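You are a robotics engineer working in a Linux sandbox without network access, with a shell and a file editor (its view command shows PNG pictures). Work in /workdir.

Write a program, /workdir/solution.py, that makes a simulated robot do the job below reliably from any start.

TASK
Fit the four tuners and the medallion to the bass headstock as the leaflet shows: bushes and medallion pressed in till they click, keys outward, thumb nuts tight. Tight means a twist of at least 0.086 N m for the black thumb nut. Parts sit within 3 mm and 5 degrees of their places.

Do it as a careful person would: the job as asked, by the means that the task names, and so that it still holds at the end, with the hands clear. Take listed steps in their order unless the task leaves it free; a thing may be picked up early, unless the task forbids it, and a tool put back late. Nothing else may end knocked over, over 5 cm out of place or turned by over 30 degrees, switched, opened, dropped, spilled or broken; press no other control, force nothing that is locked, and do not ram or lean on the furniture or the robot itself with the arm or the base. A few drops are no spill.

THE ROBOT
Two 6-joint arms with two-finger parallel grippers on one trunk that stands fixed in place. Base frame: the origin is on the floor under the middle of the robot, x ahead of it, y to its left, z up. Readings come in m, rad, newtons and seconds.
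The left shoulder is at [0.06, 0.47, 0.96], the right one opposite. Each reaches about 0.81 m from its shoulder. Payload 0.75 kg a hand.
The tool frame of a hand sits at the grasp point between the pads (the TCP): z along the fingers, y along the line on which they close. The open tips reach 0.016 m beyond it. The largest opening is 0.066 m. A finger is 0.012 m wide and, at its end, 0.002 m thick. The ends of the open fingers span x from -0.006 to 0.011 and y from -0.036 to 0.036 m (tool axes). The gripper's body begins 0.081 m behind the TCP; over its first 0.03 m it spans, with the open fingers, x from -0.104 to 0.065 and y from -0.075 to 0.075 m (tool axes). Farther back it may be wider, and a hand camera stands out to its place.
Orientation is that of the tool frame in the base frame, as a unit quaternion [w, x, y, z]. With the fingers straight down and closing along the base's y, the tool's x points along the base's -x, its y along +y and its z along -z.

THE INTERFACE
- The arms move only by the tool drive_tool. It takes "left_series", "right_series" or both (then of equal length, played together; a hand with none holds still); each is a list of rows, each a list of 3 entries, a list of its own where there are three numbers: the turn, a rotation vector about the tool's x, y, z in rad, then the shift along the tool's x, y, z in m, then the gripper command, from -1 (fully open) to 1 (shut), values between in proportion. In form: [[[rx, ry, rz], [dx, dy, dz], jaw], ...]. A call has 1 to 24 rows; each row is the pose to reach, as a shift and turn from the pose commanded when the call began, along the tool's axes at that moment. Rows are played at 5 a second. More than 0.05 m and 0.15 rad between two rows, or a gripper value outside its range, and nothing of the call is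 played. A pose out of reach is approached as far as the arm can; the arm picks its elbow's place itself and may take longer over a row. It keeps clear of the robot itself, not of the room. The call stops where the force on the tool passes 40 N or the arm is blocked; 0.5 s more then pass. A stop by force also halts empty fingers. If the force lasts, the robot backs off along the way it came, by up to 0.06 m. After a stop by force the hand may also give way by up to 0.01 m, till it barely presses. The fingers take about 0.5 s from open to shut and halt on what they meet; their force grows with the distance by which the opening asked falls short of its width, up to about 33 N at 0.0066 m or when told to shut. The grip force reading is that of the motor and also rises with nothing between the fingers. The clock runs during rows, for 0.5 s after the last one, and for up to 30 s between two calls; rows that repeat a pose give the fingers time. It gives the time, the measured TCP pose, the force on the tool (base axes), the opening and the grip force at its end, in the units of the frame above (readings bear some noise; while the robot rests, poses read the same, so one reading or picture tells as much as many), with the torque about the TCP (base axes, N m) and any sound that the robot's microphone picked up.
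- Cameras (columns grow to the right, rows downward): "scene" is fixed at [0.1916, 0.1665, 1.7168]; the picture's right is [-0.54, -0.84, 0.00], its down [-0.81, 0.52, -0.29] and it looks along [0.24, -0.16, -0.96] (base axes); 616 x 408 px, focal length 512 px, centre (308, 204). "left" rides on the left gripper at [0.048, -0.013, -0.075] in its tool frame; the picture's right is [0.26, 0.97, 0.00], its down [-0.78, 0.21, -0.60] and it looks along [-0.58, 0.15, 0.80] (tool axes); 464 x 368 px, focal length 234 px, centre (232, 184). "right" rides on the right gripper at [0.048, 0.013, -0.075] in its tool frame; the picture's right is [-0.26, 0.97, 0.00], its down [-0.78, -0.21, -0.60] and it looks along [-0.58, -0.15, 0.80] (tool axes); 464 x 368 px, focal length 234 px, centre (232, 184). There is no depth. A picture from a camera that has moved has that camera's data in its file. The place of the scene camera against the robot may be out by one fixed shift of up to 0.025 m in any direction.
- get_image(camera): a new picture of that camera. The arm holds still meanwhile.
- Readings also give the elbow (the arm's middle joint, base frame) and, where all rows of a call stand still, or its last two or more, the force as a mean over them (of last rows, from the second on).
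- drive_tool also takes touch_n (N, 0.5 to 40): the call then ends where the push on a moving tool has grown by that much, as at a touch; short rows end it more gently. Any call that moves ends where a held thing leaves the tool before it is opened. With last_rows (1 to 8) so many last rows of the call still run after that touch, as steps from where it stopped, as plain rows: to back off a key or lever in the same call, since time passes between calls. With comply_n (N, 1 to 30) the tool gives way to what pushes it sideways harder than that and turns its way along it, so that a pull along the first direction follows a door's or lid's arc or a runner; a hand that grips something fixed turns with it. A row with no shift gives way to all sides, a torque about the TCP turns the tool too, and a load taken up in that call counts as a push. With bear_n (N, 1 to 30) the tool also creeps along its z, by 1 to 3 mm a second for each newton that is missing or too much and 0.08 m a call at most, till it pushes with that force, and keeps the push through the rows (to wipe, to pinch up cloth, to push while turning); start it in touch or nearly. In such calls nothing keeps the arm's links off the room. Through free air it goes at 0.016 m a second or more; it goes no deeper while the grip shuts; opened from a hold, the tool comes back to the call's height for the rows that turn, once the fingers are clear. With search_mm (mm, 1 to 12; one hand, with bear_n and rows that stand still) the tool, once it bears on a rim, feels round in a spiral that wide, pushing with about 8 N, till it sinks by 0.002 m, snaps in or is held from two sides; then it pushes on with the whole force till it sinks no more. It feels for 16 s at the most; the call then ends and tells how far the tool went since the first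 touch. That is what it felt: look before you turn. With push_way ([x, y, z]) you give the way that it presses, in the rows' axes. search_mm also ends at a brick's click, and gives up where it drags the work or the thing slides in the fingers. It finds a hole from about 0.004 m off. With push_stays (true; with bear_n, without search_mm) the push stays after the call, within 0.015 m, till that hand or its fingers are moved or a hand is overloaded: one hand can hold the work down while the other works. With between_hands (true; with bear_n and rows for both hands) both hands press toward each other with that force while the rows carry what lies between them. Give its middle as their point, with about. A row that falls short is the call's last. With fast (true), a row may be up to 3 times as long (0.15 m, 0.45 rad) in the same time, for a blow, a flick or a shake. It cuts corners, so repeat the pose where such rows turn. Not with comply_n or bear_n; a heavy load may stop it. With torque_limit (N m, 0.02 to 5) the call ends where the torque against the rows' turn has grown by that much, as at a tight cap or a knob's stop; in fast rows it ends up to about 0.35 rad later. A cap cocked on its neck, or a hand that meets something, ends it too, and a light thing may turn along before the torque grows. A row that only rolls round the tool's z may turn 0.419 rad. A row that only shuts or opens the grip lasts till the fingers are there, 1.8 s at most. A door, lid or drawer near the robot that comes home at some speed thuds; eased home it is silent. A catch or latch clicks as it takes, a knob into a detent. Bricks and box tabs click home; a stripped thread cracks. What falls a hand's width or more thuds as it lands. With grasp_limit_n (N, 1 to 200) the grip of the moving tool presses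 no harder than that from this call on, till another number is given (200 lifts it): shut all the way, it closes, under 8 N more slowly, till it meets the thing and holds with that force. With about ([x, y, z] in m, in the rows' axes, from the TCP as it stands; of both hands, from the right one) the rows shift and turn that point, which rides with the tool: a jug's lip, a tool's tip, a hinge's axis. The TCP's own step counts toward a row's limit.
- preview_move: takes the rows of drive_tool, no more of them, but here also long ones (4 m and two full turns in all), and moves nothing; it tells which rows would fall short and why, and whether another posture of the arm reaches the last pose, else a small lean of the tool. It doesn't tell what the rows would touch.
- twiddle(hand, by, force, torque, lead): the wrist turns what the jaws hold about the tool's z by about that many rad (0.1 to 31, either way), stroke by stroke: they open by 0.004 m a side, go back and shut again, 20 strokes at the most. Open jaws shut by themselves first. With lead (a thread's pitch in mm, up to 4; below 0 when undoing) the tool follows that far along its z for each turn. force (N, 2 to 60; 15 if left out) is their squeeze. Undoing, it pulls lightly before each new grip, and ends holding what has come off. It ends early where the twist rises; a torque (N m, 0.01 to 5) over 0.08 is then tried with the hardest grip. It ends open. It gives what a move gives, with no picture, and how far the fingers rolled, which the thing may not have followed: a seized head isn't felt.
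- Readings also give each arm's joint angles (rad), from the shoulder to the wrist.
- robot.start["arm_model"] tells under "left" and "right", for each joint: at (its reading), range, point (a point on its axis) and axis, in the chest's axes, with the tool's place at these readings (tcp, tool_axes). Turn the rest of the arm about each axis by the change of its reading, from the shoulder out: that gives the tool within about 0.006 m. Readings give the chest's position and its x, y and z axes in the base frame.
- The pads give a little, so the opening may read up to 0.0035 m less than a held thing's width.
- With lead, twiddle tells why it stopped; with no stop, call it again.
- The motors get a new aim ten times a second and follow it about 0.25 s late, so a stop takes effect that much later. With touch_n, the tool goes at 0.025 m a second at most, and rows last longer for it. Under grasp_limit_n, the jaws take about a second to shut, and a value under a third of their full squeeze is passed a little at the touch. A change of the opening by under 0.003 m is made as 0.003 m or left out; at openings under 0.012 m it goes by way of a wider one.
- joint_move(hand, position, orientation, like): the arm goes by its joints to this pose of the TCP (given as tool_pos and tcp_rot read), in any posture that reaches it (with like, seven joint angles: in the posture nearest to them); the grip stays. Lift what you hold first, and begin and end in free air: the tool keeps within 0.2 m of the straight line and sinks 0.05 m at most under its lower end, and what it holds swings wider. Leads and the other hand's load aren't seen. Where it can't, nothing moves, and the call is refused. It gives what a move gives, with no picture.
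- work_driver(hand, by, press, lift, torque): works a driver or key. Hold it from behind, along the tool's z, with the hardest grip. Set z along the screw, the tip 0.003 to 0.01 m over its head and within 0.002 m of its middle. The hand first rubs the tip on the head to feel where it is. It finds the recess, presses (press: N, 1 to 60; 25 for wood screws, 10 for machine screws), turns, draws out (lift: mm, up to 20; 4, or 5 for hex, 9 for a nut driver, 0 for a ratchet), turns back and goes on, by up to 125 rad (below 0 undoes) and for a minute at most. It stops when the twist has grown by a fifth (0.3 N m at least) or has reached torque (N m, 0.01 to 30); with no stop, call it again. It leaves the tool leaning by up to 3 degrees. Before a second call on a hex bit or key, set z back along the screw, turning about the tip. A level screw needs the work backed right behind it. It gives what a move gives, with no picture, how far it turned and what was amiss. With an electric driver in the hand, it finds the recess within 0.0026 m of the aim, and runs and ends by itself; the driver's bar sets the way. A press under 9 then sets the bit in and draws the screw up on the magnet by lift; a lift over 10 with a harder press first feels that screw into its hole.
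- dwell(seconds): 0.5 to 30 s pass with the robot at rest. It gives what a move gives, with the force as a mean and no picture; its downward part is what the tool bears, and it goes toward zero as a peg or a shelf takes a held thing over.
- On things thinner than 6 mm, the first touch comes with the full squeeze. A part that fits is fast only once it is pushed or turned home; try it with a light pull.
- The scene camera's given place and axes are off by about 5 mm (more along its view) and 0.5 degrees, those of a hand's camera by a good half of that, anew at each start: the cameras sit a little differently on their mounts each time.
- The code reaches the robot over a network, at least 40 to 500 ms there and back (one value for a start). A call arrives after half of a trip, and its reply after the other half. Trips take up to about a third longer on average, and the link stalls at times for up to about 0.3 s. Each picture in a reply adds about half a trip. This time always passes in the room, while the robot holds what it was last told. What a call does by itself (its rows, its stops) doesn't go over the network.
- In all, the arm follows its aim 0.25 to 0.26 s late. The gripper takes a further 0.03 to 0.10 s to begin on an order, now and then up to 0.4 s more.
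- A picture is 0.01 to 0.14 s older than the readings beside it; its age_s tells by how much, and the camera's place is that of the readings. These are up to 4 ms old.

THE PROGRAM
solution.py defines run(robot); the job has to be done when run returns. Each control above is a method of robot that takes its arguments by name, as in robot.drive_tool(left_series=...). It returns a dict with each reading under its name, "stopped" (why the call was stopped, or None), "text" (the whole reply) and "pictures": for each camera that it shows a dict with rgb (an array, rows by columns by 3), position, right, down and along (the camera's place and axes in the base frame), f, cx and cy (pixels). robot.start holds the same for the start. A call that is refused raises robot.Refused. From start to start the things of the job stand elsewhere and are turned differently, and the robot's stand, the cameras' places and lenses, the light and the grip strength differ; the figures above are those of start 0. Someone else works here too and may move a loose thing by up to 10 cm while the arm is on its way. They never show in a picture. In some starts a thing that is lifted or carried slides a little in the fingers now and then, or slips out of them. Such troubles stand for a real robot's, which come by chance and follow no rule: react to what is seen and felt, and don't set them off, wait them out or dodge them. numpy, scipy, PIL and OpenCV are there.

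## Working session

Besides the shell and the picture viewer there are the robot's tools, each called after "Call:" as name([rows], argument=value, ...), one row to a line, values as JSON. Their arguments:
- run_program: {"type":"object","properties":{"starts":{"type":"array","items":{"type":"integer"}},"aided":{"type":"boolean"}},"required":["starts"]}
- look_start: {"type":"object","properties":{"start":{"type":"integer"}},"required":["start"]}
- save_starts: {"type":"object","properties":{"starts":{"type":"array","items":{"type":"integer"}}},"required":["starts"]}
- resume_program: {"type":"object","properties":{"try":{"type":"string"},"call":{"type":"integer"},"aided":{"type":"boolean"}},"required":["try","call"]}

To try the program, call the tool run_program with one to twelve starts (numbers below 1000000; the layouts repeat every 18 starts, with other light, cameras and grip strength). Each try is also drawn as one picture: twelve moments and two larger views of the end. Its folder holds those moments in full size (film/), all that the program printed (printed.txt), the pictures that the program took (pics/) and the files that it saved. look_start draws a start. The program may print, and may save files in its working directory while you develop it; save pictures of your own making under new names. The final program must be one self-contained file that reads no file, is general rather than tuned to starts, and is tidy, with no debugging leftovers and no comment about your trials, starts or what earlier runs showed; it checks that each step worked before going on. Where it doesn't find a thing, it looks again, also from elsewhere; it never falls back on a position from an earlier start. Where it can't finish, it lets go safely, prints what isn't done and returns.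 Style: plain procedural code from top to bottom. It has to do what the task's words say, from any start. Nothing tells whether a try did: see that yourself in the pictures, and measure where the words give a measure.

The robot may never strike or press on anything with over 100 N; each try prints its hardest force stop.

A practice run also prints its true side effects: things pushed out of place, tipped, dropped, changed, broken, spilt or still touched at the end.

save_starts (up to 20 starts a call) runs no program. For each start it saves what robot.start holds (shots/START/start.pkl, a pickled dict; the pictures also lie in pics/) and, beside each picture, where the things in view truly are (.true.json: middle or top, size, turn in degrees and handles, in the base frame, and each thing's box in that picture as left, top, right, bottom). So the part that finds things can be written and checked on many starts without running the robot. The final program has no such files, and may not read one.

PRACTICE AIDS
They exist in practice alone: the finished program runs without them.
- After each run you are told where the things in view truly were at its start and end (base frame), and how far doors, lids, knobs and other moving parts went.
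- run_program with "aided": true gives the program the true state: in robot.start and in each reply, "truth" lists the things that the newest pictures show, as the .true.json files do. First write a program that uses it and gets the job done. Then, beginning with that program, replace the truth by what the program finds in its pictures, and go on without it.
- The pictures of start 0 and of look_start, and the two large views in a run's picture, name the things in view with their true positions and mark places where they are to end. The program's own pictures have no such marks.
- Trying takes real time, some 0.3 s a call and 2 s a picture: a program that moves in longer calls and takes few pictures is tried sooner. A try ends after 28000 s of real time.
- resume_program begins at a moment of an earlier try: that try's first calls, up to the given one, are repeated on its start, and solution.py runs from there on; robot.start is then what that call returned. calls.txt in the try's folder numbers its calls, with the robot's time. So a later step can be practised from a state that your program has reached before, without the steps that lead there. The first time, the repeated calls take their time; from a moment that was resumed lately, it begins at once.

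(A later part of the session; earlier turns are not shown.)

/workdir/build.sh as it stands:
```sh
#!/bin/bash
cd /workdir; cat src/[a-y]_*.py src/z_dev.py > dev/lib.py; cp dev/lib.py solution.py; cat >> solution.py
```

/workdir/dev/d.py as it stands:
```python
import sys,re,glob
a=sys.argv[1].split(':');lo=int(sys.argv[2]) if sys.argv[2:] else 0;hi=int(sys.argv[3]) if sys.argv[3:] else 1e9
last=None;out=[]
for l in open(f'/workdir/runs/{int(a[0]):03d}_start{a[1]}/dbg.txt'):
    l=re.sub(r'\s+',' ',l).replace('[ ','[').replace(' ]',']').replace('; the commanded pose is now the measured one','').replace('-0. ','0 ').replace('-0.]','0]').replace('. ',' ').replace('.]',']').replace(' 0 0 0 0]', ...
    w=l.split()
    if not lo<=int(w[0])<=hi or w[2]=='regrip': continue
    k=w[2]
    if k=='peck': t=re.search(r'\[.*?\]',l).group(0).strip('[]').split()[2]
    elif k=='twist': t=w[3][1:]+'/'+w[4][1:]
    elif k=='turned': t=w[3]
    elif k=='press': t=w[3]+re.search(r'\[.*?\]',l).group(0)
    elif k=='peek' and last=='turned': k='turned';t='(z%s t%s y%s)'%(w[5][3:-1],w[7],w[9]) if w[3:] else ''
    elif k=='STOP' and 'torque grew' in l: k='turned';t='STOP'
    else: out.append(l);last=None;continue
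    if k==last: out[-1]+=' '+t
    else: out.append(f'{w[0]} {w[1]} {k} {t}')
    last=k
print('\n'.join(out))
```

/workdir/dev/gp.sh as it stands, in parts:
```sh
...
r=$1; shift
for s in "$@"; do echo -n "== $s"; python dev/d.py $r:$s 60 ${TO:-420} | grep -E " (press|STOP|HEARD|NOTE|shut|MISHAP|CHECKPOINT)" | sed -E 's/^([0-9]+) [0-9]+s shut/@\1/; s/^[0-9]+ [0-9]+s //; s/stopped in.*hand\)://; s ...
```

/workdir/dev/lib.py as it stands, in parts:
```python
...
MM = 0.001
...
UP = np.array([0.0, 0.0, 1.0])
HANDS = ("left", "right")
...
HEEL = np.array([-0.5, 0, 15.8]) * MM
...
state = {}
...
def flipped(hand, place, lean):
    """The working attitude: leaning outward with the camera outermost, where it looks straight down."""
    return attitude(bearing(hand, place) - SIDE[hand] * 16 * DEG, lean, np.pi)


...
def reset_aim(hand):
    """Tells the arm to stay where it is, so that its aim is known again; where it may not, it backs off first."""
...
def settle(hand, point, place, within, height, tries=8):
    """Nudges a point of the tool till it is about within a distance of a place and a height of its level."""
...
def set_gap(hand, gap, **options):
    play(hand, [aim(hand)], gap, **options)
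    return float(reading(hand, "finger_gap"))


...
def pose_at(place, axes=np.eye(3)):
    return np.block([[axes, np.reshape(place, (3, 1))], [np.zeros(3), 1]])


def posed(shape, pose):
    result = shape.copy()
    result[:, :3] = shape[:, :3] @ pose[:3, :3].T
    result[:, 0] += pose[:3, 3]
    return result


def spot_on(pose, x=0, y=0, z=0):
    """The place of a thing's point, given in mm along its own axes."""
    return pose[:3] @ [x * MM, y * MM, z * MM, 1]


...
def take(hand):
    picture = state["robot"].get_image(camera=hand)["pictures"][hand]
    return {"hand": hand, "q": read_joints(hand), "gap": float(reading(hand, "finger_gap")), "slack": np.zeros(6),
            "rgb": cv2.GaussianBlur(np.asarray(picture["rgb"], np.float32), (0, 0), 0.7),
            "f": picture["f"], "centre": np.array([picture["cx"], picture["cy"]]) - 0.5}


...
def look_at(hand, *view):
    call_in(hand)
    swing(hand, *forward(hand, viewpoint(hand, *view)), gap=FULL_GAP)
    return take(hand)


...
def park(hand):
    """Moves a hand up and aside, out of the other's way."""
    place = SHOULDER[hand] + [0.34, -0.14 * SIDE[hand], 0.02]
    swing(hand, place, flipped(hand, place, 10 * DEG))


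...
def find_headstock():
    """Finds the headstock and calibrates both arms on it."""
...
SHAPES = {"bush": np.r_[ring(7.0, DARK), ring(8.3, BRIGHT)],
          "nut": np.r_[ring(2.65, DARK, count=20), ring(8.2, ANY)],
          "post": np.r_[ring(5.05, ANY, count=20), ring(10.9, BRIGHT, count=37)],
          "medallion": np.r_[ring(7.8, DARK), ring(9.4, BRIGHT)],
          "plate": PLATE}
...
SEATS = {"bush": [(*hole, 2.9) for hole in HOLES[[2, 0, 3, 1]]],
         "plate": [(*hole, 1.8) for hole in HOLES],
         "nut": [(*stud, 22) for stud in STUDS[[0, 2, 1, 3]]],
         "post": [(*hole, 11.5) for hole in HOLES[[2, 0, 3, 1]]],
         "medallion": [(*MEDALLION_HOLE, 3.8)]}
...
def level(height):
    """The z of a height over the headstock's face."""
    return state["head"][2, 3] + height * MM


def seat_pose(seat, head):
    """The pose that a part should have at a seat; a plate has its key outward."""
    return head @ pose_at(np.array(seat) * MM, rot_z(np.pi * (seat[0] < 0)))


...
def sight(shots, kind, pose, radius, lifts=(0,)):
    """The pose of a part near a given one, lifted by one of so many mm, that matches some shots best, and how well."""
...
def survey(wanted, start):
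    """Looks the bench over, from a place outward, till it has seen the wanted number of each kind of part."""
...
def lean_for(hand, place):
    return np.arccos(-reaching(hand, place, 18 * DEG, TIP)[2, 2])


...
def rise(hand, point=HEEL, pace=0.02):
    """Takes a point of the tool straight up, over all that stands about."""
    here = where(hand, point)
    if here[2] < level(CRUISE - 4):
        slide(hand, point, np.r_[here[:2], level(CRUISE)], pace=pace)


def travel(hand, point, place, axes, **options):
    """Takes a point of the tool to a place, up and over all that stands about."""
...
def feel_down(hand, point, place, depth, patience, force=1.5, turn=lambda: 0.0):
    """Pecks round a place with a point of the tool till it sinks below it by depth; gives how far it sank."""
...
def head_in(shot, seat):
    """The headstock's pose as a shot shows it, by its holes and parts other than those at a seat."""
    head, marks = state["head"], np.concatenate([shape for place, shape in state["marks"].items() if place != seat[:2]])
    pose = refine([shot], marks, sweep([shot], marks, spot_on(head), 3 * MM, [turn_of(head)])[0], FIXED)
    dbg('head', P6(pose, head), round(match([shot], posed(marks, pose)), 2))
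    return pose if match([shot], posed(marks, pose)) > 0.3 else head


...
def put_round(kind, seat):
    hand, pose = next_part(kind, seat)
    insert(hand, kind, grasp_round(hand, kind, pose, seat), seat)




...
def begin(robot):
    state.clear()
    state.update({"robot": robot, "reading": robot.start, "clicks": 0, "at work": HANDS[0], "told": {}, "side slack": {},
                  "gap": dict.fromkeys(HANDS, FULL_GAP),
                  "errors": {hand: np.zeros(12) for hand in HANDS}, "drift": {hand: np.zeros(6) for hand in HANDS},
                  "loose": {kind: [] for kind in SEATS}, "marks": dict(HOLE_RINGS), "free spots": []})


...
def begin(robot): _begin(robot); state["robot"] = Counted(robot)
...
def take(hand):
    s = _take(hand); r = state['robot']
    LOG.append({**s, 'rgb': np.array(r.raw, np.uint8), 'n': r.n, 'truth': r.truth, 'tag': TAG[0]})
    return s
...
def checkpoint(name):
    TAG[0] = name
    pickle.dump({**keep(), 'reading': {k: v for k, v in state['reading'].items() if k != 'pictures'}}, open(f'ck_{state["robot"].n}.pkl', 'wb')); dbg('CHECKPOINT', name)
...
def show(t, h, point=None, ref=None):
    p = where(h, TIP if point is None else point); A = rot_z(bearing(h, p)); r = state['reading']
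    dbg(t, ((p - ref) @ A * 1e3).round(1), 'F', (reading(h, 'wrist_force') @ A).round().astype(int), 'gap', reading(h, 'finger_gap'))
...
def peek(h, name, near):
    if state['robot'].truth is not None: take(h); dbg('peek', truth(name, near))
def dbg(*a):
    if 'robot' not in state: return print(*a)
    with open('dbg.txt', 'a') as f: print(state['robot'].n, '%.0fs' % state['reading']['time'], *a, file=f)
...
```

```bash
cd /workdir && cat dev/pj.py; python dev/pj.py 52; for s in 28 25; do python dev/d.py 52:$s | head -90; done
```

```text
import sys,re,glob,numpy as np
for d in sorted(sum([glob.glob(f'/workdir/runs/{int(a):03d}_*') for a in sys.argv[1:]],[])):
    o='';last='';fl='';n=0
    for l in open(d+'/dbg.txt'):
        w=l.split(); V=lambda: np.array([float(x) for x in re.search(r'\[(.*?)\]',l).group(1).split()])
        if w[2]=='CHECKPOINT' and w[3] in('bush','medallion'): o+='| '
        if w[2]=='over': v0=V(); fl=''; n+=1
        if w[2]=='HEARD': fl='*'
        if w[2]=='STOP' and 'limit' in l: o+='!'
        if w[2]=='press': o+='%s%s%s'%('.'*(n-1),w[3],fl)+(' ' if fl else '(%.1f,%.1f,%.1f>%.1f,%.1f)'%(*v0,*(V()-v0)[:2])); n=0
        if w[2]=='peek' and last=='press' and not fl and w[3:]: o+='t'+w[-3]+' '
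        last=w[2]
    print(d.split('start')[1],o[:600])
1 | 12(0.5,-0.2,1.0>0.1,0.1)t0 13* | 12* | 12* | 12* 
23 | 12(-0.1,-0.2,0.3>-0.6,-0.3)t0 13(0.2,-0.0,-0.1>-1.3,1.1)t8 
25 | 12(-0.3,0.4,-0.7>0.1,-0.1)t3 13(-0.3,-0.0,-0.7>0.0,-0.3)t0 15(-0.6,-0.2,-0.8>-0.2,-0.1)t1 16(-0.1,-0.4,-0.8>-0.3,0.0)t4 15(0.3,-0.0,-0.7>-0.1,0.1)t0 16* | 12* | 12* | 12* 
26 | 12(0.0,-0.4,-1.1>0.4,-0.1)t0 .13(0.4,0.4,-0.6>0.5,0.0)t1 15(-0.3,0.2,-1.3>-0.1,0.7)t5 16(-0.5,0.4,-0.8>-0.8,0.2)t6 15* | 12* | 12* | 12* 
28 | !12(-0.1,-0.0,0.2>-1.8,-4.9)t6 13(0.4,-0.4,0.3>-0.2,-0.1)t5 15(-0.8,0.1,-1.1>-1.8,-2.2)t6 16* | 12* | 12(-0.2,-0.2,1.0>-0.1,-0.2)t4 13* | 12* 
53 89s SIDE [-0.5 0.3 -1 0.1 0.3 -0.1] 0.9279901564587315
53 89s SIDE [0.1 0.1 -0.5 0.1 0 0] 0.9303590530492049
53 89s CAL [1 -2.3 2.1 0 0 -1] [0.18 0.13 0.11 0.12 0.13 0.14 0.12 0.17 0.17 0.13 0.11 0.14 0.14 0.17 0.21 0.23 0.21] [-2.39 0.16 -0.37 5.26 -1.69 2.59] [-2.23 -0.52 0.27 4.83 1.52 0.45]
58 104s SURVEY {'bush': [[-172, 67], [-178, -17], [-172, 18], [-172, 117]]}
58 104s CHECKPOINT bush
65 111s sight3 [-0.5 0.3 -1 0 0 0] 0.94
65 111s FETCH bush left lean 18
69 116s sight1 [0.4 -0.1] 0.77
71 119s at [0.4 0.1 -0.5] F [0 0 0] gap 0.0341
73 120s hold [-0.7 0.2] 0.65 tilt 0.0 gap 0.0164 [0.361, 0.18, 0.757] tilt 0 yaw -91.0
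74 123s held [-0.3 -1.7 65.5] F [2 1 -2] gap 0.0164
77 126s hold [-0.2 -0.2] 0.77 tilt 0.2 gap 0.0164 [0.511, 0.108, 0.795] tilt 0 yaw -86.0
77 126s head [0.4 -0.3 0.1 0 0 0] 0.97
78 128s peck 0.7 -1 -1.1 -1.4 -5.8
83 133s hold [0 -0.1] 0.7 tilt 0.3 gap 0.0164 [0.512, 0.108, 0.785] tilt 1 yaw -87.0
83 133s askew 1.0
92 141s head [-0.1 0.2 0 0 0 0.1] 0.71
92 141s sight3 [-0.5 0.1 1.2 0 0 0] 0.86
92 141s placed 0.86 [0.512, 0.108, 0.781] tilt 0 yaw -87.0
94 142s head [-0.1 0.2 0 0 0 0.1] 0.68
98 147s sight1 [-0.1 -0.5] 0.66
103 153s peck 0.4 0.4 0.3 0.2
106 157s over [-0.1 0 0.2] F [-2 1 1] gap 0.0135
109 160s STOP stopped in row 3 (left hand): the force on the tool passed its limit at 100 N (the readings are from after the stop)
109 160s press 12[-1.9 -4.9 -3.4]
110 160s peek [0.512, 0.108, 0.782] tilt 6 yaw -104.0
112 161s sight1 [2.2 0] 0.6
121 173s peck 0.9 0.4 0.3 0.3
124 177s over [0.4 -0.4 0.3] F [1 -1 1] gap 0.0135
125 178s press 13[0.2 -0.5 0]
126 178s peek [0.512, 0.108, 0.781] tilt 5 yaw -92.0
128 180s sight1 [-2.9 -1.2] 0.47
136 190s peck 0 0.1 -0.5 -1.1
139 194s over [-0.8 0.1 -1.1] F [1 0 -1] gap 0.0135
140 195s press 15[-2.6 -2.1 -3.5]
141 195s peek [0.512, 0.108, 0.782] tilt 6 yaw -93.0
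143 196s sight1 [2.9 -0.5] 0.42
146 200s peck 0.7 0.5 0.3 0.6
149 204s over [0 -0.4 0.6] F [2 0 0] gap 0.0135
150 206s HEARD snap
150 206s press 16[0.7 -0.4 -0.9]
151 206s peek [0.512, 0.108, 0.78] tilt 0 yaw -97.0
155 209s peek [0.512, 0.108, 0.78] tilt 0 yaw -97.0
155 209s CHECKPOINT bush
162 216s sight3 [-0.3 -0.1 -1.4 0 0 0] 0.94
162 216s FETCH bush left lean 18
166 220s sight1 [0.3 0.1] 0.93
171 227s at [-0.3 0.1 -0.1] F [0 0 -2] gap 0.0338
173 228s hold [0.1 -0.2] 0.87 tilt 0.0 gap 0.0166 [0.361, 0.129, 0.757] tilt 0 yaw -86.0
174 231s held [-1.4 -0.8 67.1] F [0 0 -2] gap 0.0166
177 235s hold [-0.1 -0.2] 0.87 tilt 0.1 gap 0.0164 [0.554, 0.089, 0.797] tilt 0 yaw -79.0
177 235s head [0.3 -0.2 0.1 0 0 0] 0.85
178 237s peck 1.7 0.6 -2.3 -4.3
182 240s hold [0.1 0.1] 0.84 tilt 0.1 gap 0.0164 [0.554, 0.088, 0.787] tilt 0 yaw -79.0
182 240s askew 0.3
191 248s head [0.3 -0.2 0 0 0 -0.1] 0.81
191 248s sight3 [0.1 0.1 0.5 0 0 0] 0.86
191 248s placed 0.86 [0.554, 0.088, 0.781] tilt 0 yaw -79.0
193 250s head [0.3 -0.2] 0.87
196 254s sight1 [-0.5 -0.3] 0.79
201 260s peck 0.4 0.4 0.4 1.3
204 264s over [-0.6 0.3 1.3] F [-13 -1 0] gap 0.013
205 265s HEARD snap
205 265s press 12[-1.3 0.3 -0.8]
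206 265s peek [0.554, 0.088, 0.78] tilt 0 yaw -79.0
210 268s peek [0.554, 0.088, 0.78] tilt 0 yaw -79.0
210 268s CHECKPOINT bush
217 275s sight3 [0.2 -0.2 -0.8 0 0 0] 0.93
217 275s FETCH bush left lean 18
221 280s sight1 [0.1 -0.3] 0.89
224 284s at [-0.1 -0.2 -0.4] F [0 -1 -2] gap 0.0341
226 285s hold [0.1 -0.1] 0.79 tilt 0.0 gap 0.0166 [0.361, 0.08, 0.757] tilt 0 yaw -90.0
227 288s held [-0.5 -0.5 66] F [3 0 -1] gap 0.0166
230 292s hold [0 0 0 0 0 -0.1] 0.81 tilt 0.3 gap 0.0166 [0.512, 0.039, 0.795] tilt 0 yaw -82.0
230 292s head [0.3 -0.1 0.1 0 0 0.1] 0.65
231 293s peck -0.2 -1.4 -3.8 -5.7
235 297s hold [0 0 0 0 0 0.1] 0.84 tilt 0.4 gap 0.0166 [0.512, 0.038, 0.785] tilt 1 yaw -82.0
235 297s askew 0.5
244 305s head [0.2 0.3 -0.1 0 0 0] 0.85
244 305s sight3 [-0.4 0.2 1.4 0 0 0] 0.85
244 305s placed 0.85 [0.512, 0.038, 0.781] tilt 0 yaw -82.0
246 307s head [0.2 0 -0.2 0 0 0] 0.83
250 311s sight1 [-0.4 0] 0.68
253 315s peck 1 0.4 0.5 1
256 319s over [-0.2 -0.2 1] F [3 0 1] gap 0.013
257 320s press 12[-0.3 -0.4 0]
258 320s peek [0.512, 0.038, 0.781] tilt 4 yaw -75.0
260 322s sight1 [0.2 0.2] 0.65
263 326s peck 0.6 0.6 0.4
265 328s over [0 0 0.4] F [-4 0 2] gap 0.013
53 96s SIDE [-1.4 -2.6 0.4 -0.5 0.1 -0.2] 0.9301565159442754
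53 96s SIDE [-0.8 1.1 0.2 0.4 0.2 0.2] 0.9288158200383203
53 96s CAL [4.2 -3.6 1.3 0 0 -0.4] [0.14 0.18 0.17 0.17 0.21 0.2 0.24 0.3 0.28 0.12 0.14 0.16 0.16 0.18 0.2 0.27 0.26] [0.51 0.16 -0.1 -1.82 -1.6 1.86] [-0.12 -0.01 0.32 -0.97 -0.86 -0.73]
58 112s SURVEY {'bush': [[-172, 16], [-165, 79], [-172, -35], [-181, 129]]}
58 112s CHECKPOINT bush
65 119s sight3 [-0.2 -0.3 -2.1 0 0 0] 0.94
65 119s FETCH bush left lean 18
69 124s sight1 [-0.2 0.6] 0.82
74 132s at [0.4 0.1 0.2] F [1 0 -2] gap 0.0335
76 133s hold [0.5 0.1] 0.72 tilt 0.0 gap 0.0167 [0.353, 0.194, 0.757] tilt 0 yaw -78.0
77 137s held [-1.2 0 67.1] F [-1 -1 -2] gap 0.0167
80 141s hold [-0.1 -0.1] 0.83 tilt 0.3 gap 0.0167 [0.512, 0.108, 0.797] tilt 1 yaw -73.0
80 141s head [0.1 -0.1 0.1 0 0 0] 0.96
81 142s peck 2.7 -0.9 -2.4 -5.1
85 147s hold [0.1 0] 0.88 tilt 0.6 gap 0.0167 [0.512, 0.109, 0.787] tilt 1 yaw -72.0
85 147s askew 0.7
94 157s head [-0.3 0.6 0 0 0 0.1] 0.7
94 157s sight3 [-0.4 0.1 0.6 0 0 0] 0.87
94 157s placed 0.87 [0.512, 0.108, 0.781] tilt 0 yaw -73.0
96 159s head [-0.6 0] 0.71
99 162s sight1 [0.7 0.2] 0.76
103 168s peck -0.7 -0.6 -0.8 -0.7
106 172s over [-0.3 0.4 -0.7] F [-5 1 2] gap 0.0133
107 174s press 12[-0.2 0.3 -0.8]
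108 174s peek [0.512, 0.108, 0.781] tilt 3 yaw -82.0
110 175s sight1 [0.1 -0.1] 0.66
115 182s peck 0.9 -0.4 -0.4 -0.8 -0.7
119 188s over [-0.3 0 -0.7] F [6 0 1] gap 0.0135
120 189s press 13[-0.3 -0.3 -0.8]
121 189s peek [0.512, 0.108, 0.781] tilt 0 yaw -85.0
123 191s sight1 [-0.2 -0.4] 0.79
125 194s peck -0.6 -0.5 -0.8 -0.8
128 198s over [-0.6 -0.2 -0.8] F [-2 0 1] gap 0.0133
129 199s press 15[-0.8 -0.3 -1]
130 199s peek [0.512, 0.108, 0.781] tilt 1 yaw -86.0
132 201s sight1 [0.4 1.1] 0.73
137 208s peck -0.3 -0.3 -0.8 -0.8
140 213s over [-0.1 -0.4 -0.8] F [-2 1 2] gap 0.0133
141 214s press 16[-0.4 -0.4 -1.6]
142 214s peek [0.512, 0.108, 0.781] tilt 4 yaw -79.0
146 218s peek [0.512, 0.108, 0.781] tilt 0 yaw -80.0
153 225s head [-0.6 0.4] 0.86
153 225s sight3 [-0.8 1 -1.6 0 0 0] 0.87
153 225s placed 0.87 [0.512, 0.108, 0.781] tilt 0 yaw -80.0
155 227s head [-1.2 1.4 -0.1 0 0 0.1] 0.74
158 230s sight1 [1.3 -1.6] 0.78
162 236s peck -0.7 -0.7 -0.7 -0.7
165 241s over [0.3 0 -0.7] F [0 0 0] gap 0.0131
166 242s press 15[0.2 0.1 -0.9]
167 242s peek [0.512, 0.108, 0.781] tilt 0 yaw -80.0
169 244s sight1 [0 0.2] 0.76
172 248s peck 1.3 0.7 -0.5 -0.6 -0.6 -0.6
177 255s over [0.8 -0.4 -0.6] F [2 0 1] gap 0.0131
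178 257s HEARD snap
178 257s press 16[1 -0.4 -1.9]
179 257s peek [0.512, 0.108, 0.78] tilt 0 yaw -80.0
183 261s peek [0.512, 0.108, 0.78] tilt 0 yaw -80.0
183 261s CHECKPOINT bush
190 268s sight3 [0 -0.4 -1.6 0 0 0] 0.93
190 268s FETCH bush left lean 18
194 274s sight1 [0 0.1] 0.83
196 278s at [-0.1 0 0.1] F [2 0 -2] gap 0.0337
198 279s hold [0.7 0] 0.81 tilt 0.0 gap 0.0164 [0.369, 0.143, 0.757] tilt 0 yaw -92.0
199 282s held [1.5 1.3 68.6] F [5 0 0] gap 0.0164
202 286s hold [0 0] 0.8 tilt 0.2 gap 0.0164 [0.554, 0.088, 0.797] tilt 0 yaw -83.0
202 286s head [0.1 0.3] 0.83
203 288s peck 2.4 -0.4 -2.7 -3.6 -4.3 -5.7
209 296s hold [-0.1 0.4 0 0 0 -0.1] 0.77 tilt 0.3 gap 0.0164 [0.554, 0.088, 0.786] tilt 1 yaw -86.0
209 296s askew 0.4
218 306s head [-0.1 0.2 -0.1 0 0 -0.1] 0.88
218 306s sight3 [0 -0.1 -0.2 0 0 0] 0.88
218 306s placed 0.88 [0.554, 0.088, 0.781] tilt 0 yaw -86.0
220 308s head [-0.7 0.3 -0.2 0 0 -0.2] 0.86
223 311s sight1 [0.5 0] 0.86
228 319s peck 0.9 -0.7 -0.4 -0.5 -0.5
232 324s over [-0.3 -0.1 -0.5] F [-6 1 1] gap 0.0133
233 326s HEARD snap
233 326s press 12[0 0 -1.5]
234 326s peek [0.554, 0.088, 0.78] tilt 0 yaw -87.0
238 330s peek [0.554, 0.088, 0.78] tilt 0 yaw -87.0
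238 330s CHECKPOINT bush
245 337s sight3 [0 -0.6 -1.4 0 0 0] 0.94
245 337s FETCH bush left lean 18
248 341s sight1 [-0.3 0.4] 0.77
252 348s at [-0.2 0.3 -0.9] F [0 -1 0] gap 0.034
254 349s hold [0.4 -0.1] 0.77 tilt 0.0 gap 0.0166 [0.361, 0.08, 0.757] tilt 0 yaw -90.0
255 352s held [0.3 1.2 66.4] F [2 0 -3] gap 0.0166
258 356s hold [0 0] 0.86 tilt 0.1 gap 0.0166 [0.511, 0.038, 0.795] tilt 0 yaw -81.0
258 356s head [0.1 -0.4 -0.1 0 0 0.2] 0.76
259 358s peck 1.3 2.9 1.8 -1.1 -0.9 -5
```

View /workdir/start0/pics/000_scene.png

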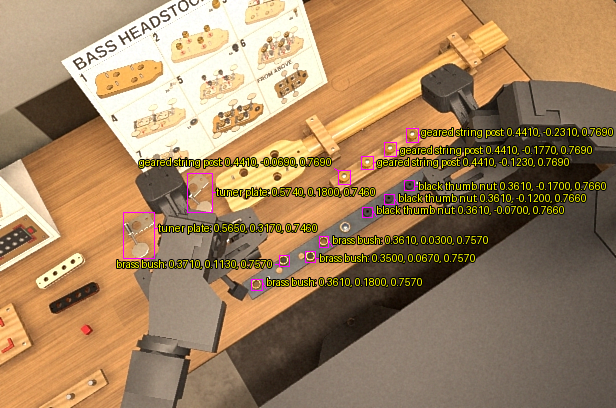

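```bash
cd /workdir && cat dev/pk.py; python dev/pk.py 46 48 39 2>&1 | cut -c1-260 | head -60; cat dev/x_grip.py; cat dev/x_stress.py; cat runs/052_start28/printed.txt | tail -5; ls runs/052_start28
```

```text
import sys,re,glob,numpy as np
R={}
for d in sorted(sum([glob.glob(f'/workdir/runs/{int(a):03d}_*') for a in sys.argv[1:]],[])):
    cur=[]
    for l in open(d+'/dbg.txt'):
        w=l.split()
        if w[2]=='peck': cur.append(-float(re.search(r'\[(.*?)\]',l).group(1).split()[2])); continue
        if cur and w[2]!='HEARD': R.setdefault(kind,[]).append((cur[-1],len(cur))); cur=[]
        if w[2]=='CHECKPOINT': kind=w[3]
for k,v in R.items():
    v=sorted(v); print(k,len(v),'pecks med/max',np.median([n for _,n in v]),max(n for _,n in v),' '.join('%.1f/%d'%x for x in v[:22]))
bush 114 pecks med/max 6.0 32 -19.4/30 -18.3/26 -16.9/22 -15.3/20 -15.2/15 -0.6/5 -0.5/18 -0.4/4 0.0/23 0.2/16 0.2/26 0.6/32 2.3/16 2.3/18 2.5/15 2.5/20 2.7/9 2.8/16 2.8/22 3.0/12 3.1/14 3.5/3
plate 220 pecks med/max 3.0 16 -1.9/4 -1.8/4 -1.3/6 -1.2/4 -1.2/5 -1.0/1 -1.0/1 -0.9/1 -0.9/2 -0.8/1 -0.8/2 -0.8/2 -0.7/1 -0.7/1 -0.6/1 -0.6/1 -0.5/2 -0.5/3 -0.4/1 -0.3/1 -0.2/1 -0.2/2
nut 94 pecks med/max 6.0 28 -1.6/15 1.7/17 2.4/14 2.5/20 2.5/22 2.6/24 3.0/28 3.7/15 4.2/5 4.2/6 4.2/6 4.2/12 4.2/13 4.3/3 4.3/5 4.3/5 4.4/6 4.4/6 4.4/7 4.4/8 4.4/9 4.4/11
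post 159 pecks med/max 9.0 42 -26.3/4 -17.5/4 -14.6/4 -13.6/4 -12.3/4 -0.6/14 0.0/13 0.1/15 0.2/17 0.3/7 0.5/6 0.6/6 0.6/6 0.6/14 0.7/5 0.7/11 0.8/7 0.8/7 0.8/13 0.8/17 0.9/5 0.9/8
medallion 24 pecks med/max 6.5 24 0.3/16 0.6/16 3.2/17 3.4/17 3.9/3 3.9/7 4.0/3 4.0/7 4.0/8 4.0/24 4.1/6 4.1/13 4.2/5 4.3/4 4.3/8 4.3/10 4.4/3 4.4/4 4.4/5 4.6/8 4.8/4 4.9/5

def press(hand, top, gap, forces):
    attempt = len(forces) - 7
    axes, clicks = flipped(hand, top, lean_for(hand, top)), state["clicks"]
    point = HEEL + [0.7 * MM, 0, 0]
    travel(hand, point, top + UP * 4 * MM, axes, gap=0.026)
    top = spot_on(sight([take(hand)], "bush", pose_at(top), 2.5 * MM)[0])
    face = np.r_[top[:2], level(0)]
    face -= UP * feel_down(hand, point, face, 5 * MM, 3)
    settle(hand, point, face + UP * (2.3, 2.9, 1.8, 3.3)[attempt % 4] * MM, 0.6 * MM, 0.25 * MM)
    show('over', hand, point, face)
    g = set_gap(hand, 0, grasp_limit_n=200)
    show('shut', hand, point, face)
    q = true_joints(hand)
    for force in (8, 14, 20, 24, 28)[:4 + attempt] * (g > 0.014):
        stopped = play(hand, [steer(hand, q, np.eye(6)[1], - UP * force)] * 3)
        show('press %d' % force, hand, point, face)
        if stopped or state["clicks"] > clicks:
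            break
    peek(hand, 'bush', top)
    play(hand, [steer(hand, q, 0, -2 * UP)])
    set_gap(hand, 0.026)
    rise(hand)

def _run(robot):
    begin(robot)
    for hand in HANDS: reset_aim(hand)
    for hand in HANDS: park(hand)
    find_headstock()
    survey({'bush': 4}, np.array([0.36, 0.1, 0.75]))
    for seat in SEATS['bush']:
        checkpoint('bush'); c = state['clicks']; put_round('bush', seat)
        for attempt in (1, 2, 3):
            if state['clicks'] == c and is_seated('bush', seat): press_home('bush', seat, attempt)
        state["marks"][seat[:2]] = posed(SHAPES['bush'], seat_pose(seat, np.eye(4)))

def _run(robot):
    restore(robot, '050_start28', CK)
    hand = 'left'; rng = np.random.default_rng(1)
    for i in range(48):
        seat = SEATS['bush'][i // 16]
        top = spot_on(state['head'], *seat)
        gap = (12.3, 13.0, 13.8, 14.5)[i % 4] * MM
        axes = flipped(hand, top, lean_for(hand, top))
        set_gap(hand, 0.02)
        travel(hand, HEEL, top + UP * 3 * MM, axes, gap=gap)
        top = spot_on(sight([take(hand)], "bush", pose_at(top), 3 * MM)[0])
        F = flipped(hand, top, 0) * [1, -1, -1]
        settle(hand, HEEL, top + F @ [rng.uniform(-1.5, 1), rng.uniform(-0.3, 0.3), 1.0] * MM, 0.4 * MM, 0.8 * MM, 4)
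        q = true_joints(hand); res = 'ok'
        for force, rows in ((2, 3), (8, 3), (14, 12), (20, 24)):
            p = ((where(hand, HEEL) - top) @ F * 1e3).round(1); g = reading(hand, 'finger_gap')
            stopped = play(hand, [steer(hand, q, np.eye(6)[1], - UP * force)] * rows)
            if stopped: res = 'SPIKE ' + stopped.split('limit at')[-1][:6]; break
            if abs((where(hand, HEEL) - top) @ F[:, 1]) > 2 * MM: res = 'skid'; break
        dbg('TEST', i, force, p, g, res)
        play(hand, [steer(hand, inverse(hand, top + UP * 7 * MM - axes @ HEEL, axes))] * 2)
        reset_aim(hand)
    follow(hand, path, 0.044, 0.15, **options)
    ~~~~~~^^^^^^^^^^^^^^^^^^^^^^^^^^^^^^^^^^^^
  File "solution.py", line 213, in follow
    raise RuntimeError(f"the {hand} hand is not where it was sent")
RuntimeError: the left hand is not where it was sent
calls.txt
ck_155.pkl
ck_210.pkl
ck_271.pkl
ck_58.pkl
dbg.txt
film
film.png
log.pkl
moves.pkl
pics
printed.txt
solution.py
```

```bash
cd /workdir && cat > dev/pb.py <<'E'
import sys,re,glob,numpy as np
for d in sorted(sum([glob.glob(f'/workdir/runs/{int(a):03d}_*') for a in sys.argv[1:]],[])):
    o='';kind='';heard=False
    try: L=open(d+'/dbg.txt').readlines()
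    except: continue
    for l in L:
        w=l.split()
        if w[2]=='CHECKPOINT':
            kind=w[3]
            if kind in('bush','medallion'): o+='| '
        if kind not in('bush','medallion'): continue
        if w[2]=='FETCH': o+=w[4][0]+w[6]+':'
        if w[2]=='HEARD' and 'snap' in l: heard=True
        if w[2]=='STOP' and 'limit' in l: o+='!'
        if w[2]=='press': o+=w[3]+('* ' if heard else ' '); heard=False
    print(d.split('/')[-1],o[:200])
E
python dev/pb.py 39 40 41 42 46 48
```

```text
039_start1 | l18:1 6 12 18 22 !1 6 12 18 22 25 1 6 12 18 22 25 28 1 6 12 18 22 25 28 1 6 12 18 22 25 28 1 6 12 18 22 25 28 1 6 12 18 22 1 6 12 18 22 25 1 6 12 18 22 25 28 1 6 12 18 22 25 28 1 6 12 18 22 25 28 1 
039_start10 | l18:1 6 12 1 6 12* | l18:1 6 12 18 22 1 6 12 18 22 25 1 6 12 18 22 25 28 1 6 12 18 22 25 28 1 6 12 18* | l18:1 6 12 18 22* | l30:1 6 12 18 22 1 6 12* | r22:1 6 12* 
039_start11 | l18:1 6 12* | l18:1 6 12 !18 1 6 12* | l18:1 6 12* | l29:1 6 12 18 22 1 6* | r26:1 6 12* 
039_start12 | l18:1 6 12 1 6 12* | l18:1 6 12 18 22 1 6* | l18:1 6 12* | l27:1 6 12* | r22:1 6 12 18* 
039_start13 | l18:1 6 12 18 22 1 6 12* | l18:1 6 12 18 22 1 6 12* | l18:1 6 12* | l30:1 6 12* | r21:1 6 12* 
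039_start14 | l18:1 6 12 18* | l18:1 6 12* | l18:1 6 12 18 22 1 6 12* | l27:1 6 12 18 22 1 6 12 18 22 25 1 6* | r24:1 6 12 18* 
039_start15 | l18:1 6 12 18* | l18:1 6 12 18 22 1 6 12 18* | l18:1 6 12 1 6 12* | l29:1 6 12 18 22 1 6 12 18* | r24:1 6 12* 
039_start16 | l18:1 6 12* | l18:1 6 12 18 22 1 6 12 18 22 25 1 6 12 18 22 25 28 1 6 12 18 22* | l18:1 6 12 18 22 1 6 12* | l29:1 6 12* | r21:1 6 12 18* 
039_start17 | l18:l18:1 6 12 18 22 1 6 12 1 6 12 18 22 25 28 1 6* | l18:1 6 12 18 22 1 6 12* | l18:1 6 12* | l29:1 6 !12 
039_start2 | l18:1 6 12 18 22 1 6 12* | l18:1 6 12 18 22 1 1 1 6 12 18 22 25 28 1 6 12 18* | l18:
039_start3 | l18:1 6 12 18 1 6 12 18* | l18:1 6 12 18 22 1 6 12* | l18:1 6 12* | l30:1 6 12 18 22 1 6 12* | r23:1 6 12 18* 
039_start9 | l18:1 6 12 18 22 1 6 12 18 22 25 1 6 12 18* | l18:1 6 12 18 22 1 6 12* | l18:1 6 12 1 6* | l29:1 6 12 18 22 1 6 12 18* | r22:1 6 12 18* 
041_start1 | l18:1 6 12* | l18:1 6 12* | l18:1 6 12* | l27:1 6 12 18 22* | r25:1 6 12* 
041_start17 | l18:1 6 12* | l18:1 6 12* | l18:1 6 12* | l30:!!
042_start17 
046_start17 | l18:1 6 12* | l18:1 6 12* | l18:1 6 12* | l29:1 6 12* | r25:1 6 12* 
046_start18 | l18:1 6 12 18* | l18:1 6 12 18 22 1 6 12* | l18:1 6 12* | l28:1 6 12* | r22:1 6 12* 
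046_start20 | l18:1 6 12* | l18:1 6 12 1 6 12* | l18:1 6 12* | l31:l31:1 6 12* | r23:1 6 12* 
046_start22 | l18:1 6 12* | l18:1 6 12* | l18:1 6* | l29:1 6 12* | r22:1 6 12* 
046_start23 | l18:1 6 12 18* | l19:1 6 12* | l19:1 6 12* | l32:1 6 12 18 22 1 6 12 18* 
046_start24 | l18:1 6 12 18 22 1 6 12* | l18:1 6 12 1 6 12* | l18:1 6 12* | l31:1 6 12 18 22 1 6 12* | r22:1 6 12 18* 
046_start25 | l18:1 6 12 18 22 1 6 12 18 l18:1 6 12* | l18:1 6 12* | l18:1 6 12* | l30:1 6 12 18* | r23:1 6 12 18* 
046_start26 | l18:1 6 12 18* | l18:1 6 12* | l18:1 6 12* | l27:1 6 12 18 22 1 6 12* | r23:1 6 12* 
048_start23 | l18:1 5 9 12 15 18* | l19:1 5 9 1 5 9* | l19:1 5 9 12* | l32:l32:1 5 9 12 15* | r21:1 5 9* 
048_start25 | l18:1 5 9 12 15 18 21 1 5 9 12 15 18 21 24 1 5 9 12 15 18 21 24 26 1 5 9 12 15* | l18:1 5 9 1 5 9* | l18:1 5 9* | l30:1 5 9* 
048_start26 | l18:1 5 9 12 15 18* | l18:1 5 9 12* | l18:1 5 9 12 15 18 21 1 5 9* | l28:1 5 9 12 15 18 21 1 5 9 12* | r23:1 5 9 12* 
048_start27 | l18:1 5 9 1 5 9 12 15 18* | l18:1 5 9 12* | l18:1 5 9* | l29:1 5 9* | r21:1 5 9 12 15* 
048_start28 | l18:1 5 9 12* | l18:1 5 9* | l18:1 5 9 12 15 18 !21 1 5 9 12 !15 1 5 9 12* | l29:1 5 9 12 15* | r22:1 5 9 12* 
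048_start29 | l18:1 5 9* | l18:1 5 9* | l18:1 5 9* | l29:1 5 9 12* | r26:1 5 9* 
```

```bash
cd /workdir && for r in 039_start1 039_start11 039_start17 041_start17 048_start28 049_start28 049_start25; do echo == $r; grep -B3 -A2 "passed its limit" runs/$r/dbg.txt | sed -E 's/\(the readings.*//; s/stopped in //; s/the force on the tool passed its limit at //' | tr -s ' ' | head -14; done
```

```text
== 039_start1
149 250s press 12 [ 0.1 1.6 -1. ] F [ 3 1 14] gap 0.0095
150 252s press 18 [ 0.1 1.5 -1.1] F [ 3 0 20] gap 0.0095
151 253s press 22 [-0. 1.6 -1.8] F [ 8 1 25] gap 0.0095
154 256s STOP row 3 (left hand): 598 N 
155 256s peek truth [0.419, 0.109, 0.747] tilt 0 yaw 27.0
157 258s head [-0.2 -0.1 -0. 0. 0. -0.1]
== 039_start11
201 325s press 1 [0.1 0.6 0.6] F [-3 -1 3] gap 0.01
202 326s press 6 [-0.4 0.7 0.1] F [-7 -1 9] gap 0.01
203 328s press 12 [-0.6 2. -1.5] F [ 0 0 16] gap 0.0095
206 331s STOP row 2 (left hand): 40 N 
206 331s press 18 [-0.8 2.3 -1.4] F [-4 0 0] gap 0.01
209 334s peek truth [0.554, 0.088, 0.78] tilt 5 yaw -72.0
== 039_start17
610 1012s over [0.1 0.1 2.1] F [ 0 -1 -2] gap 0.0094
611 1014s press 1 [-0.4 -0.4 0.4] F [-2 0 3] gap 0.0097
612 1016s press 6 [-0.7 1. -1.5] F [6 0 8] gap 0.0094
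615 1020s STOP row 3 (left hand): 40 N 
615 1020s press 12 [-0.7 -0. -0. ] F [-8 0 -1] gap 0.0094
618 1022s peek truth [0.554, 0.018, 0.78] tilt 0 yaw -65.0
== 041_start17
431 694s sight3 [-1.7 -1.6 0.3 0. -0. 0. ] 0.63
431 694s placed 0.63 truth [0.554, 0.018, 0.777] tilt 90 yaw 180.0
431 694s NOTE askew
444 714s STOP row 1 (right hand): 40 N 
444 714s NOTE square False
510 814s MISHAP no loose bush is to be seen
--
926 1443s sight3 [-0.1 -2.1 6.9 -0. 0. -0. ] 0.65
926 1443s placed 0.65 truth [0.554, 0.018, 0.777] tilt 90 yaw 180.0
926 1443s NOTE askew
935 1457s STOP row 1 (right hand): 40 N 
935 1457s NOTE square False
1001 1557s MISHAP no loose bush is to be seen
== 048_start28
230 293s press 12 [-1.9 0.6 -2.1] F [-10 -1 17] gap 0.0133
231 294s press 15 [-1.9 0.6 -2.2] F [-13 1 20] gap 0.0133
232 296s press 18 [-1.9 0.6 -2.3] F [-16 -1 23] gap 0.0133
235 299s STOP row 4 (left hand): 58 N 
235 299s press 21 [-1.3 0.6 -0.2] F [-2 1 2] gap 0.013
239 302s peek truth [0.512, 0.038, 0.781] tilt 0 yaw -65.0
--
261 326s press 5 [-0.8 0.1 0.2] F [-1 0 8] gap 0.0125
262 327s press 9 [-0.9 0.5 -1.2] F [ 6 1 12] gap 0.0133
263 328s press 12 [-0.9 0.5 -1.4] F [-9 -1 16] gap 0.0133
266 332s STOP row 4 (left hand): 425 N 
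266 332s press 15 [-13.7 27. 2.2] F [-1 0 1] gap 0.0125
270 335s peek truth [0.512, 0.038, 0.781] tilt 0 yaw -121.0
== 049_start28
257 314s peck [-0.4 0. -1.9] F [2 1 0] gap 0.0
258 315s press 6 [-0.3 0. -2.3] F [-5 -1 8] gap 0.0
258 315s gap 0.0 [-4.4 2. 7.8]
261 318s STOP row 3 (left hand): 45 N 
261 318s press 12 [-2.6 0. -4.5] F [9 0 2] gap 0.0
261 318s gap 0.0 [ 7.5 -5.3 1.5]
--
287 343s peck [-0.9 -0.1 -1.8] F [-8 -1 -1] gap 0.0
288 345s peck [-1.1 0.3 -1.3] F [ 2 0 -1] gap 0.0
289 346s peck [-0.4 -0. -2. ] F [4 1 1] gap 0.0
292 349s STOP row 3 (left hand): 40 N 
292 349s press 6 [ 0.5 -1.7 -1.2] F [11 1 0] gap 0.0
292 349s gap 0.0 [ 9.5 -6. -0.3]
--
== 049_start25
435 597s press 28 [-2.5 -0.4 -7. ] F [ 8 0 30] gap 0.0
435 597s gap 0.0 [ 6.3 -5.2 30.4]
436 597s peek 
439 601s STOP row 3 (left hand): 40 N 
443 605s peek 
451 613s head [ 0.5 -0.2 -0.1 -0. 0. -0.2] 0.81
```

```bash
cd /workdir && for s in 25 28; do python dev/d.py 50:$s | grep -E "over|shut|press|HEARD|CHECK|peek|STOP" | cut -d' ' -f3- | tr '\n' ';' | sed 's/CHECKPOINT bush;/\n/g; s/;over/\n  over/g' | cut -c1-330; done; python dev/d.py 51:28 | tail -5
```

```text
over [0 -0.4 2.4] F [0 -1 -1] gap 0.0259;shut [0.6 1 4.4] F [-2 -1 0] gap 0.0;peek [0.512, 0.108, 0.781] tilt 0 yaw -70.0;peek [0.512, 0.108, 0.781] tilt 0 yaw -70.0
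  over [0.7 0.1 2.8] F [0 0 -1] gap 0.0259;shut [0.9 0.6 4.7] F [-7 0 -2] gap 0.0;peek [0.512, 0.108, 0.781] tilt 0 yaw -74.0;peek [0.512, 0.108, 0.781] tilt 0 yaw -74.0
  over [0.5 -0.2 1.9] F [6 1 -2] gap 0.0259;HEARD snap;shut [1.4 1.1 5.1] F [0 -1 0] gap 0.0;peek [0.512, 0.108, 0.78] tilt 0 yaw -73.0;peek [0.512, 0.108, 0.78] tilt 0 yaw -73.0;
over [0.6 -0.4 2.1] F [13 1 -1] gap 0.0259;HEARD snap;shut [0.1 0.2 3.9] F [-3 0 -1] gap 0.0;peek [0.554, 0.088, 0.78] tilt 0 yaw -80.0;peek [0.554, 0.088, 0.78] tilt 0 yaw -80.0;
over [0.3 -0.4 2.6] F [0 0 -1] gap 0.0259;HEARD snap;shut [0.1 0.4 4] F [2 0 0] gap 0.0;peek [0.512, 0.038, 0.78] tilt 0 yaw -78.0;peek [0.512, 0.038, 0.78] tilt 0 yaw -78.0;
over [0.2 -0.5 2.4] F [7 0 -1] gap 0.0259;HEARD snap;shut [0.6 1.1 3.8] F [-1 0 0] gap 0.0;peek [0.554, 0.018, 0.78] tilt 0 yaw -77.0;peek [0.554, 0.018, 0.78] tilt 0 yaw -77.0;

over [0.2 -0.1 2.3] F [1 0 -1] gap 0.026;shut [1.2 2.3 4.7] F [1 1 0] gap 0.0;peek [0.512, 0.108, 0.781] tilt 0 yaw -75.0;peek [0.512, 0.108, 0.781] tilt 0 yaw -75.0
  over [0.1 0.4 2.9] F [-2 0 -1] gap 0.026;shut [0.9 0.2 4.5] F [-2 0 0] gap 0.0;peek [0.512, 0.108, 0.781] tilt 0 yaw -80.0;peek [0.512, 0.108, 0.781] tilt 0 yaw -80.0
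  over [-0.1 -0.3 1.5] F [4 1 0] gap 0.026;HEARD snap;shut [1.2 0.7 5.1] F [5 1 0] gap 0.0;peek [0.512, 0.108, 0.78] tilt 0 yaw -76.0;peek [0.512, 0.108, 0.78] tilt 0 yaw -76.0;
over [0.1 0.3 2.2] F [0 0 -2] gap 0.026;HEARD snap;shut [1.2 0 4] F [1 0 0] gap 0.0;peek [0.554, 0.088, 0.78] tilt 0 yaw -73.0;peek [0.554, 0.088, 0.78] tilt 0 yaw -73.0;
over [0.4 0.1 2.2] F [9 1 -2] gap 0.026;HEARD snap;shut [0.1 1.7 3.6] F [6 0 -1] gap 0.0;peek [0.512, 0.038, 0.78] tilt 0 yaw -82.0;peek [0.512, 0.038, 0.78] tilt 0 yaw -82.0;
over [0 -0.3 1.7] F [-1 -1 -1] gap 0.026;shut [0.1 0 1.6] F [8 2 0] gap 0.0159;press 8[0 0.3 1.4];HEARD snap;press 14[-0.2 0.2 0.1];peek [0.554, 0.018, 0.78] tilt 0 yaw -91.0;peek [0.554, 0.018, 0.78] tilt 0 yaw -91.0;
853 1242s sight1 [-0.6 -0.4] 0.64
858 1254s TEST 46 20 [-1.3 0 -0.6] 0.0135 ok
863 1259s sight1 [0 0] 0.55
871 1275s TEST 47 20 [-4.4 0.6 -2.7] 0.0159 ok
874 1278s STOP stopped in row 3 (left hand): the held thing left the tool
```

```bash
cd /workdir && cat > dev/x_g2.py <<'E'

def trial(hand, seat, heights):
    top = spot_on(head_in(look_at(hand, spot_on(state["head"], *seat), 0.135), seat), *seat) + UP * MM
    axes = flipped(hand, top, lean_for(hand, top))
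    point = HEEL + [0.7 * MM, 0, 0]
    for h in heights:
        travel(hand, point, top + UP * 4 * MM, axes, gap=0.022)
        top = spot_on(sight([take(hand)], "bush", pose_at(top), 2.5 * MM)[0])
        face = np.r_[top[:2], level(0)]
        face -= UP * feel_down(hand, point, face, 5 * MM, 3)
        settle(hand, point, face + UP * h * MM, 0.6 * MM, 0.25 * MM)
        show('over', hand, point, face)
        for limit in (7, 16, 200):
            g = set_gap(hand, 0, grasp_limit_n=limit)
            show('shut%d' % limit, hand, point, face)
            if g < 0.012: break
        peek(hand, 'bush', top)
        set_gap(hand, 0.022)
    rise(hand)

def _run(robot):
    begin(robot)
    for hand in HANDS: reset_aim(hand)
    for hand in HANDS: park(hand)
    find_headstock()
    survey({'bush': 4}, np.array([0.36, 0.1, 0.75]))
    for seat in SEATS['bush']:
        put_round('bush', seat)
        state["marks"][seat[:2]] = posed(SHAPES['bush'], seat_pose(seat, np.eye(4)))
    checkpoint('test')
    for seat in SEATS['bush']:
        checkpoint('bush')
        trial('left', seat, (1.0, 1.6, 2.2, 2.8))
E
./build.sh < dev/x_g2.py
```

```text
(no output)
```

Call:
run_program(starts=[25,28], aided=true)

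```text
start 25: the program ran to its end; ended at 692 s after 505 calls; force stops 0; side effects: none; picture: runs/053_start25/film.png
truly, at the start (base frame, m): tuner plate middle [0.465, 0.181, 0.746], turned -120.0 degrees; geared string post middle [0.441, -0.069, 0.769], turned -90.0 degrees; tuner plate middle [0.447, 0.325, 0.746], turned -121.0 degrees; geared string post middle [0.441, -0.123, 0.769], turned -90.0 degrees; tuner plate middle [0.573, 0.219, 0.746], turned -92.0 degrees; geared string post middle [0.441, -0.177, 0.769], turned -90.0 degrees; tuner plate middle [0.607, 0.351, 0.746], turned -84.0 degrees; geared string post middle [0.441, -0.231, 0.769], turned -90.0 degrees; brass bush middle [0.352, 0.193, 0.757], turned -78.0 degrees; black thumb nut middle [0.361, -0.07, 0.766], turned -90.0 degrees; brass bush middle [0.368, 0.143, 0.757], turned -92.0 degrees; black thumb nut middle [0.361, -0.12, 0.766], turned -90.0 degrees; brass bush middle [0.361, 0.08, 0.757], turned -90.0 degrees; black thumb nut middle [0.361, -0.17, 0.766], turned -90.0 degrees; brass bush middle [0.361, 0.03, 0.757], turned -90.0 degrees; black thumb nut middle [0.361, -0.22, 0.766], turned -90.0 degrees
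truly, at the end (base frame, m): geared string post middle [0.441, -0.069, 0.769], turned -90.0 degrees; geared string post middle [0.441, -0.177, 0.769], turned -90.0 degrees; geared string post middle [0.441, -0.231, 0.769], turned -90.0 degrees; black thumb nut middle [0.361, -0.07, 0.766], turned -90.0 degrees; black thumb nut middle [0.361, -0.12, 0.766], turned -90.0 degrees; black thumb nut middle [0.361, -0.17, 0.766], turned -90.0 degrees; brass bush middle [0.554, 0.018, 0.781], turned -75.0 degrees; black thumb nut middle [0.361, -0.22, 0.766], turned -90.0 degrees; round blue medallion middle [0.361, -0.02, 0.757], turned -90.0 degrees; tuner leaflet middle [0.738, 0.046, 0.873], turned -87.0 degrees

start 28: the program ran to its end; ended at 652 s after 534 calls; force stops 0; side effects: none; picture: runs/053_start28/film.png
truly, at the start (base frame, m): tuner plate middle [0.452, 0.125, 0.746], turned -86.0 degrees; geared string post middle [0.441, -0.069, 0.769], turned -90.0 degrees; tuner plate middle [0.443, 0.311, 0.746], turned -107.0 degrees; geared string post middle [0.441, -0.123, 0.769], turned -90.0 degrees; tuner plate middle [0.557, 0.202, 0.746], turned -80.0 degrees; geared string post middle [0.441, -0.177, 0.769], turned -90.0 degrees; tuner plate middle [0.583, 0.346, 0.746], turned -77.0 degrees; geared string post middle [0.441, -0.231, 0.769], turned -90.0 degrees; brass bush middle [0.361, 0.18, 0.757], turned -90.0 degrees; black thumb nut middle [0.361, -0.07, 0.766], turned -90.0 degrees; brass bush middle [0.361, 0.129, 0.757], turned -86.0 degrees; black thumb nut middle [0.361, -0.12, 0.766], turned -90.0 degrees; brass bush middle [0.361, 0.08, 0.757], turned -90.0 degrees; black thumb nut middle [0.361,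 -0.17, 0.766], turned -90.0 degrees; brass bush middle [0.354, 0.045, 0.757], turned -94.0 degrees; black thumb nut middle [0.361, -0.22, 0.766], turned -90.0 degrees
truly, at the end (base frame, m): tuner plate middle [0.452, 0.125, 0.746], turned -86.0 degrees; geared string post middle [0.441, -0.069, 0.769], turned -90.0 degrees; geared string post middle [0.441, -0.123, 0.769], turned -90.0 degrees; tuner plate middle [0.557, 0.202, 0.746], turned -80.0 degrees; geared string post middle [0.441, -0.177, 0.769], turned -90.0 degrees; geared string post middle [0.441, -0.231, 0.769], turned -90.0 degrees; black thumb nut middle [0.361, -0.07, 0.766], turned -90.0 degrees; black thumb nut middle [0.361, -0.12, 0.766], turned -90.0 degrees; black thumb nut middle [0.361, -0.17, 0.766], turned -90.0 degrees; brass bush middle [0.554, 0.018, 0.781], turned -93.0 degrees; black thumb nut middle [0.361, -0.22, 0.766], turned -90.0 degrees; round blue medallion middle [0.361, -0.02, 0.757], turned -90.0 degrees; tuner leaflet middle [0.74, 0.048, 0.873], turned -92.0 degrees
```

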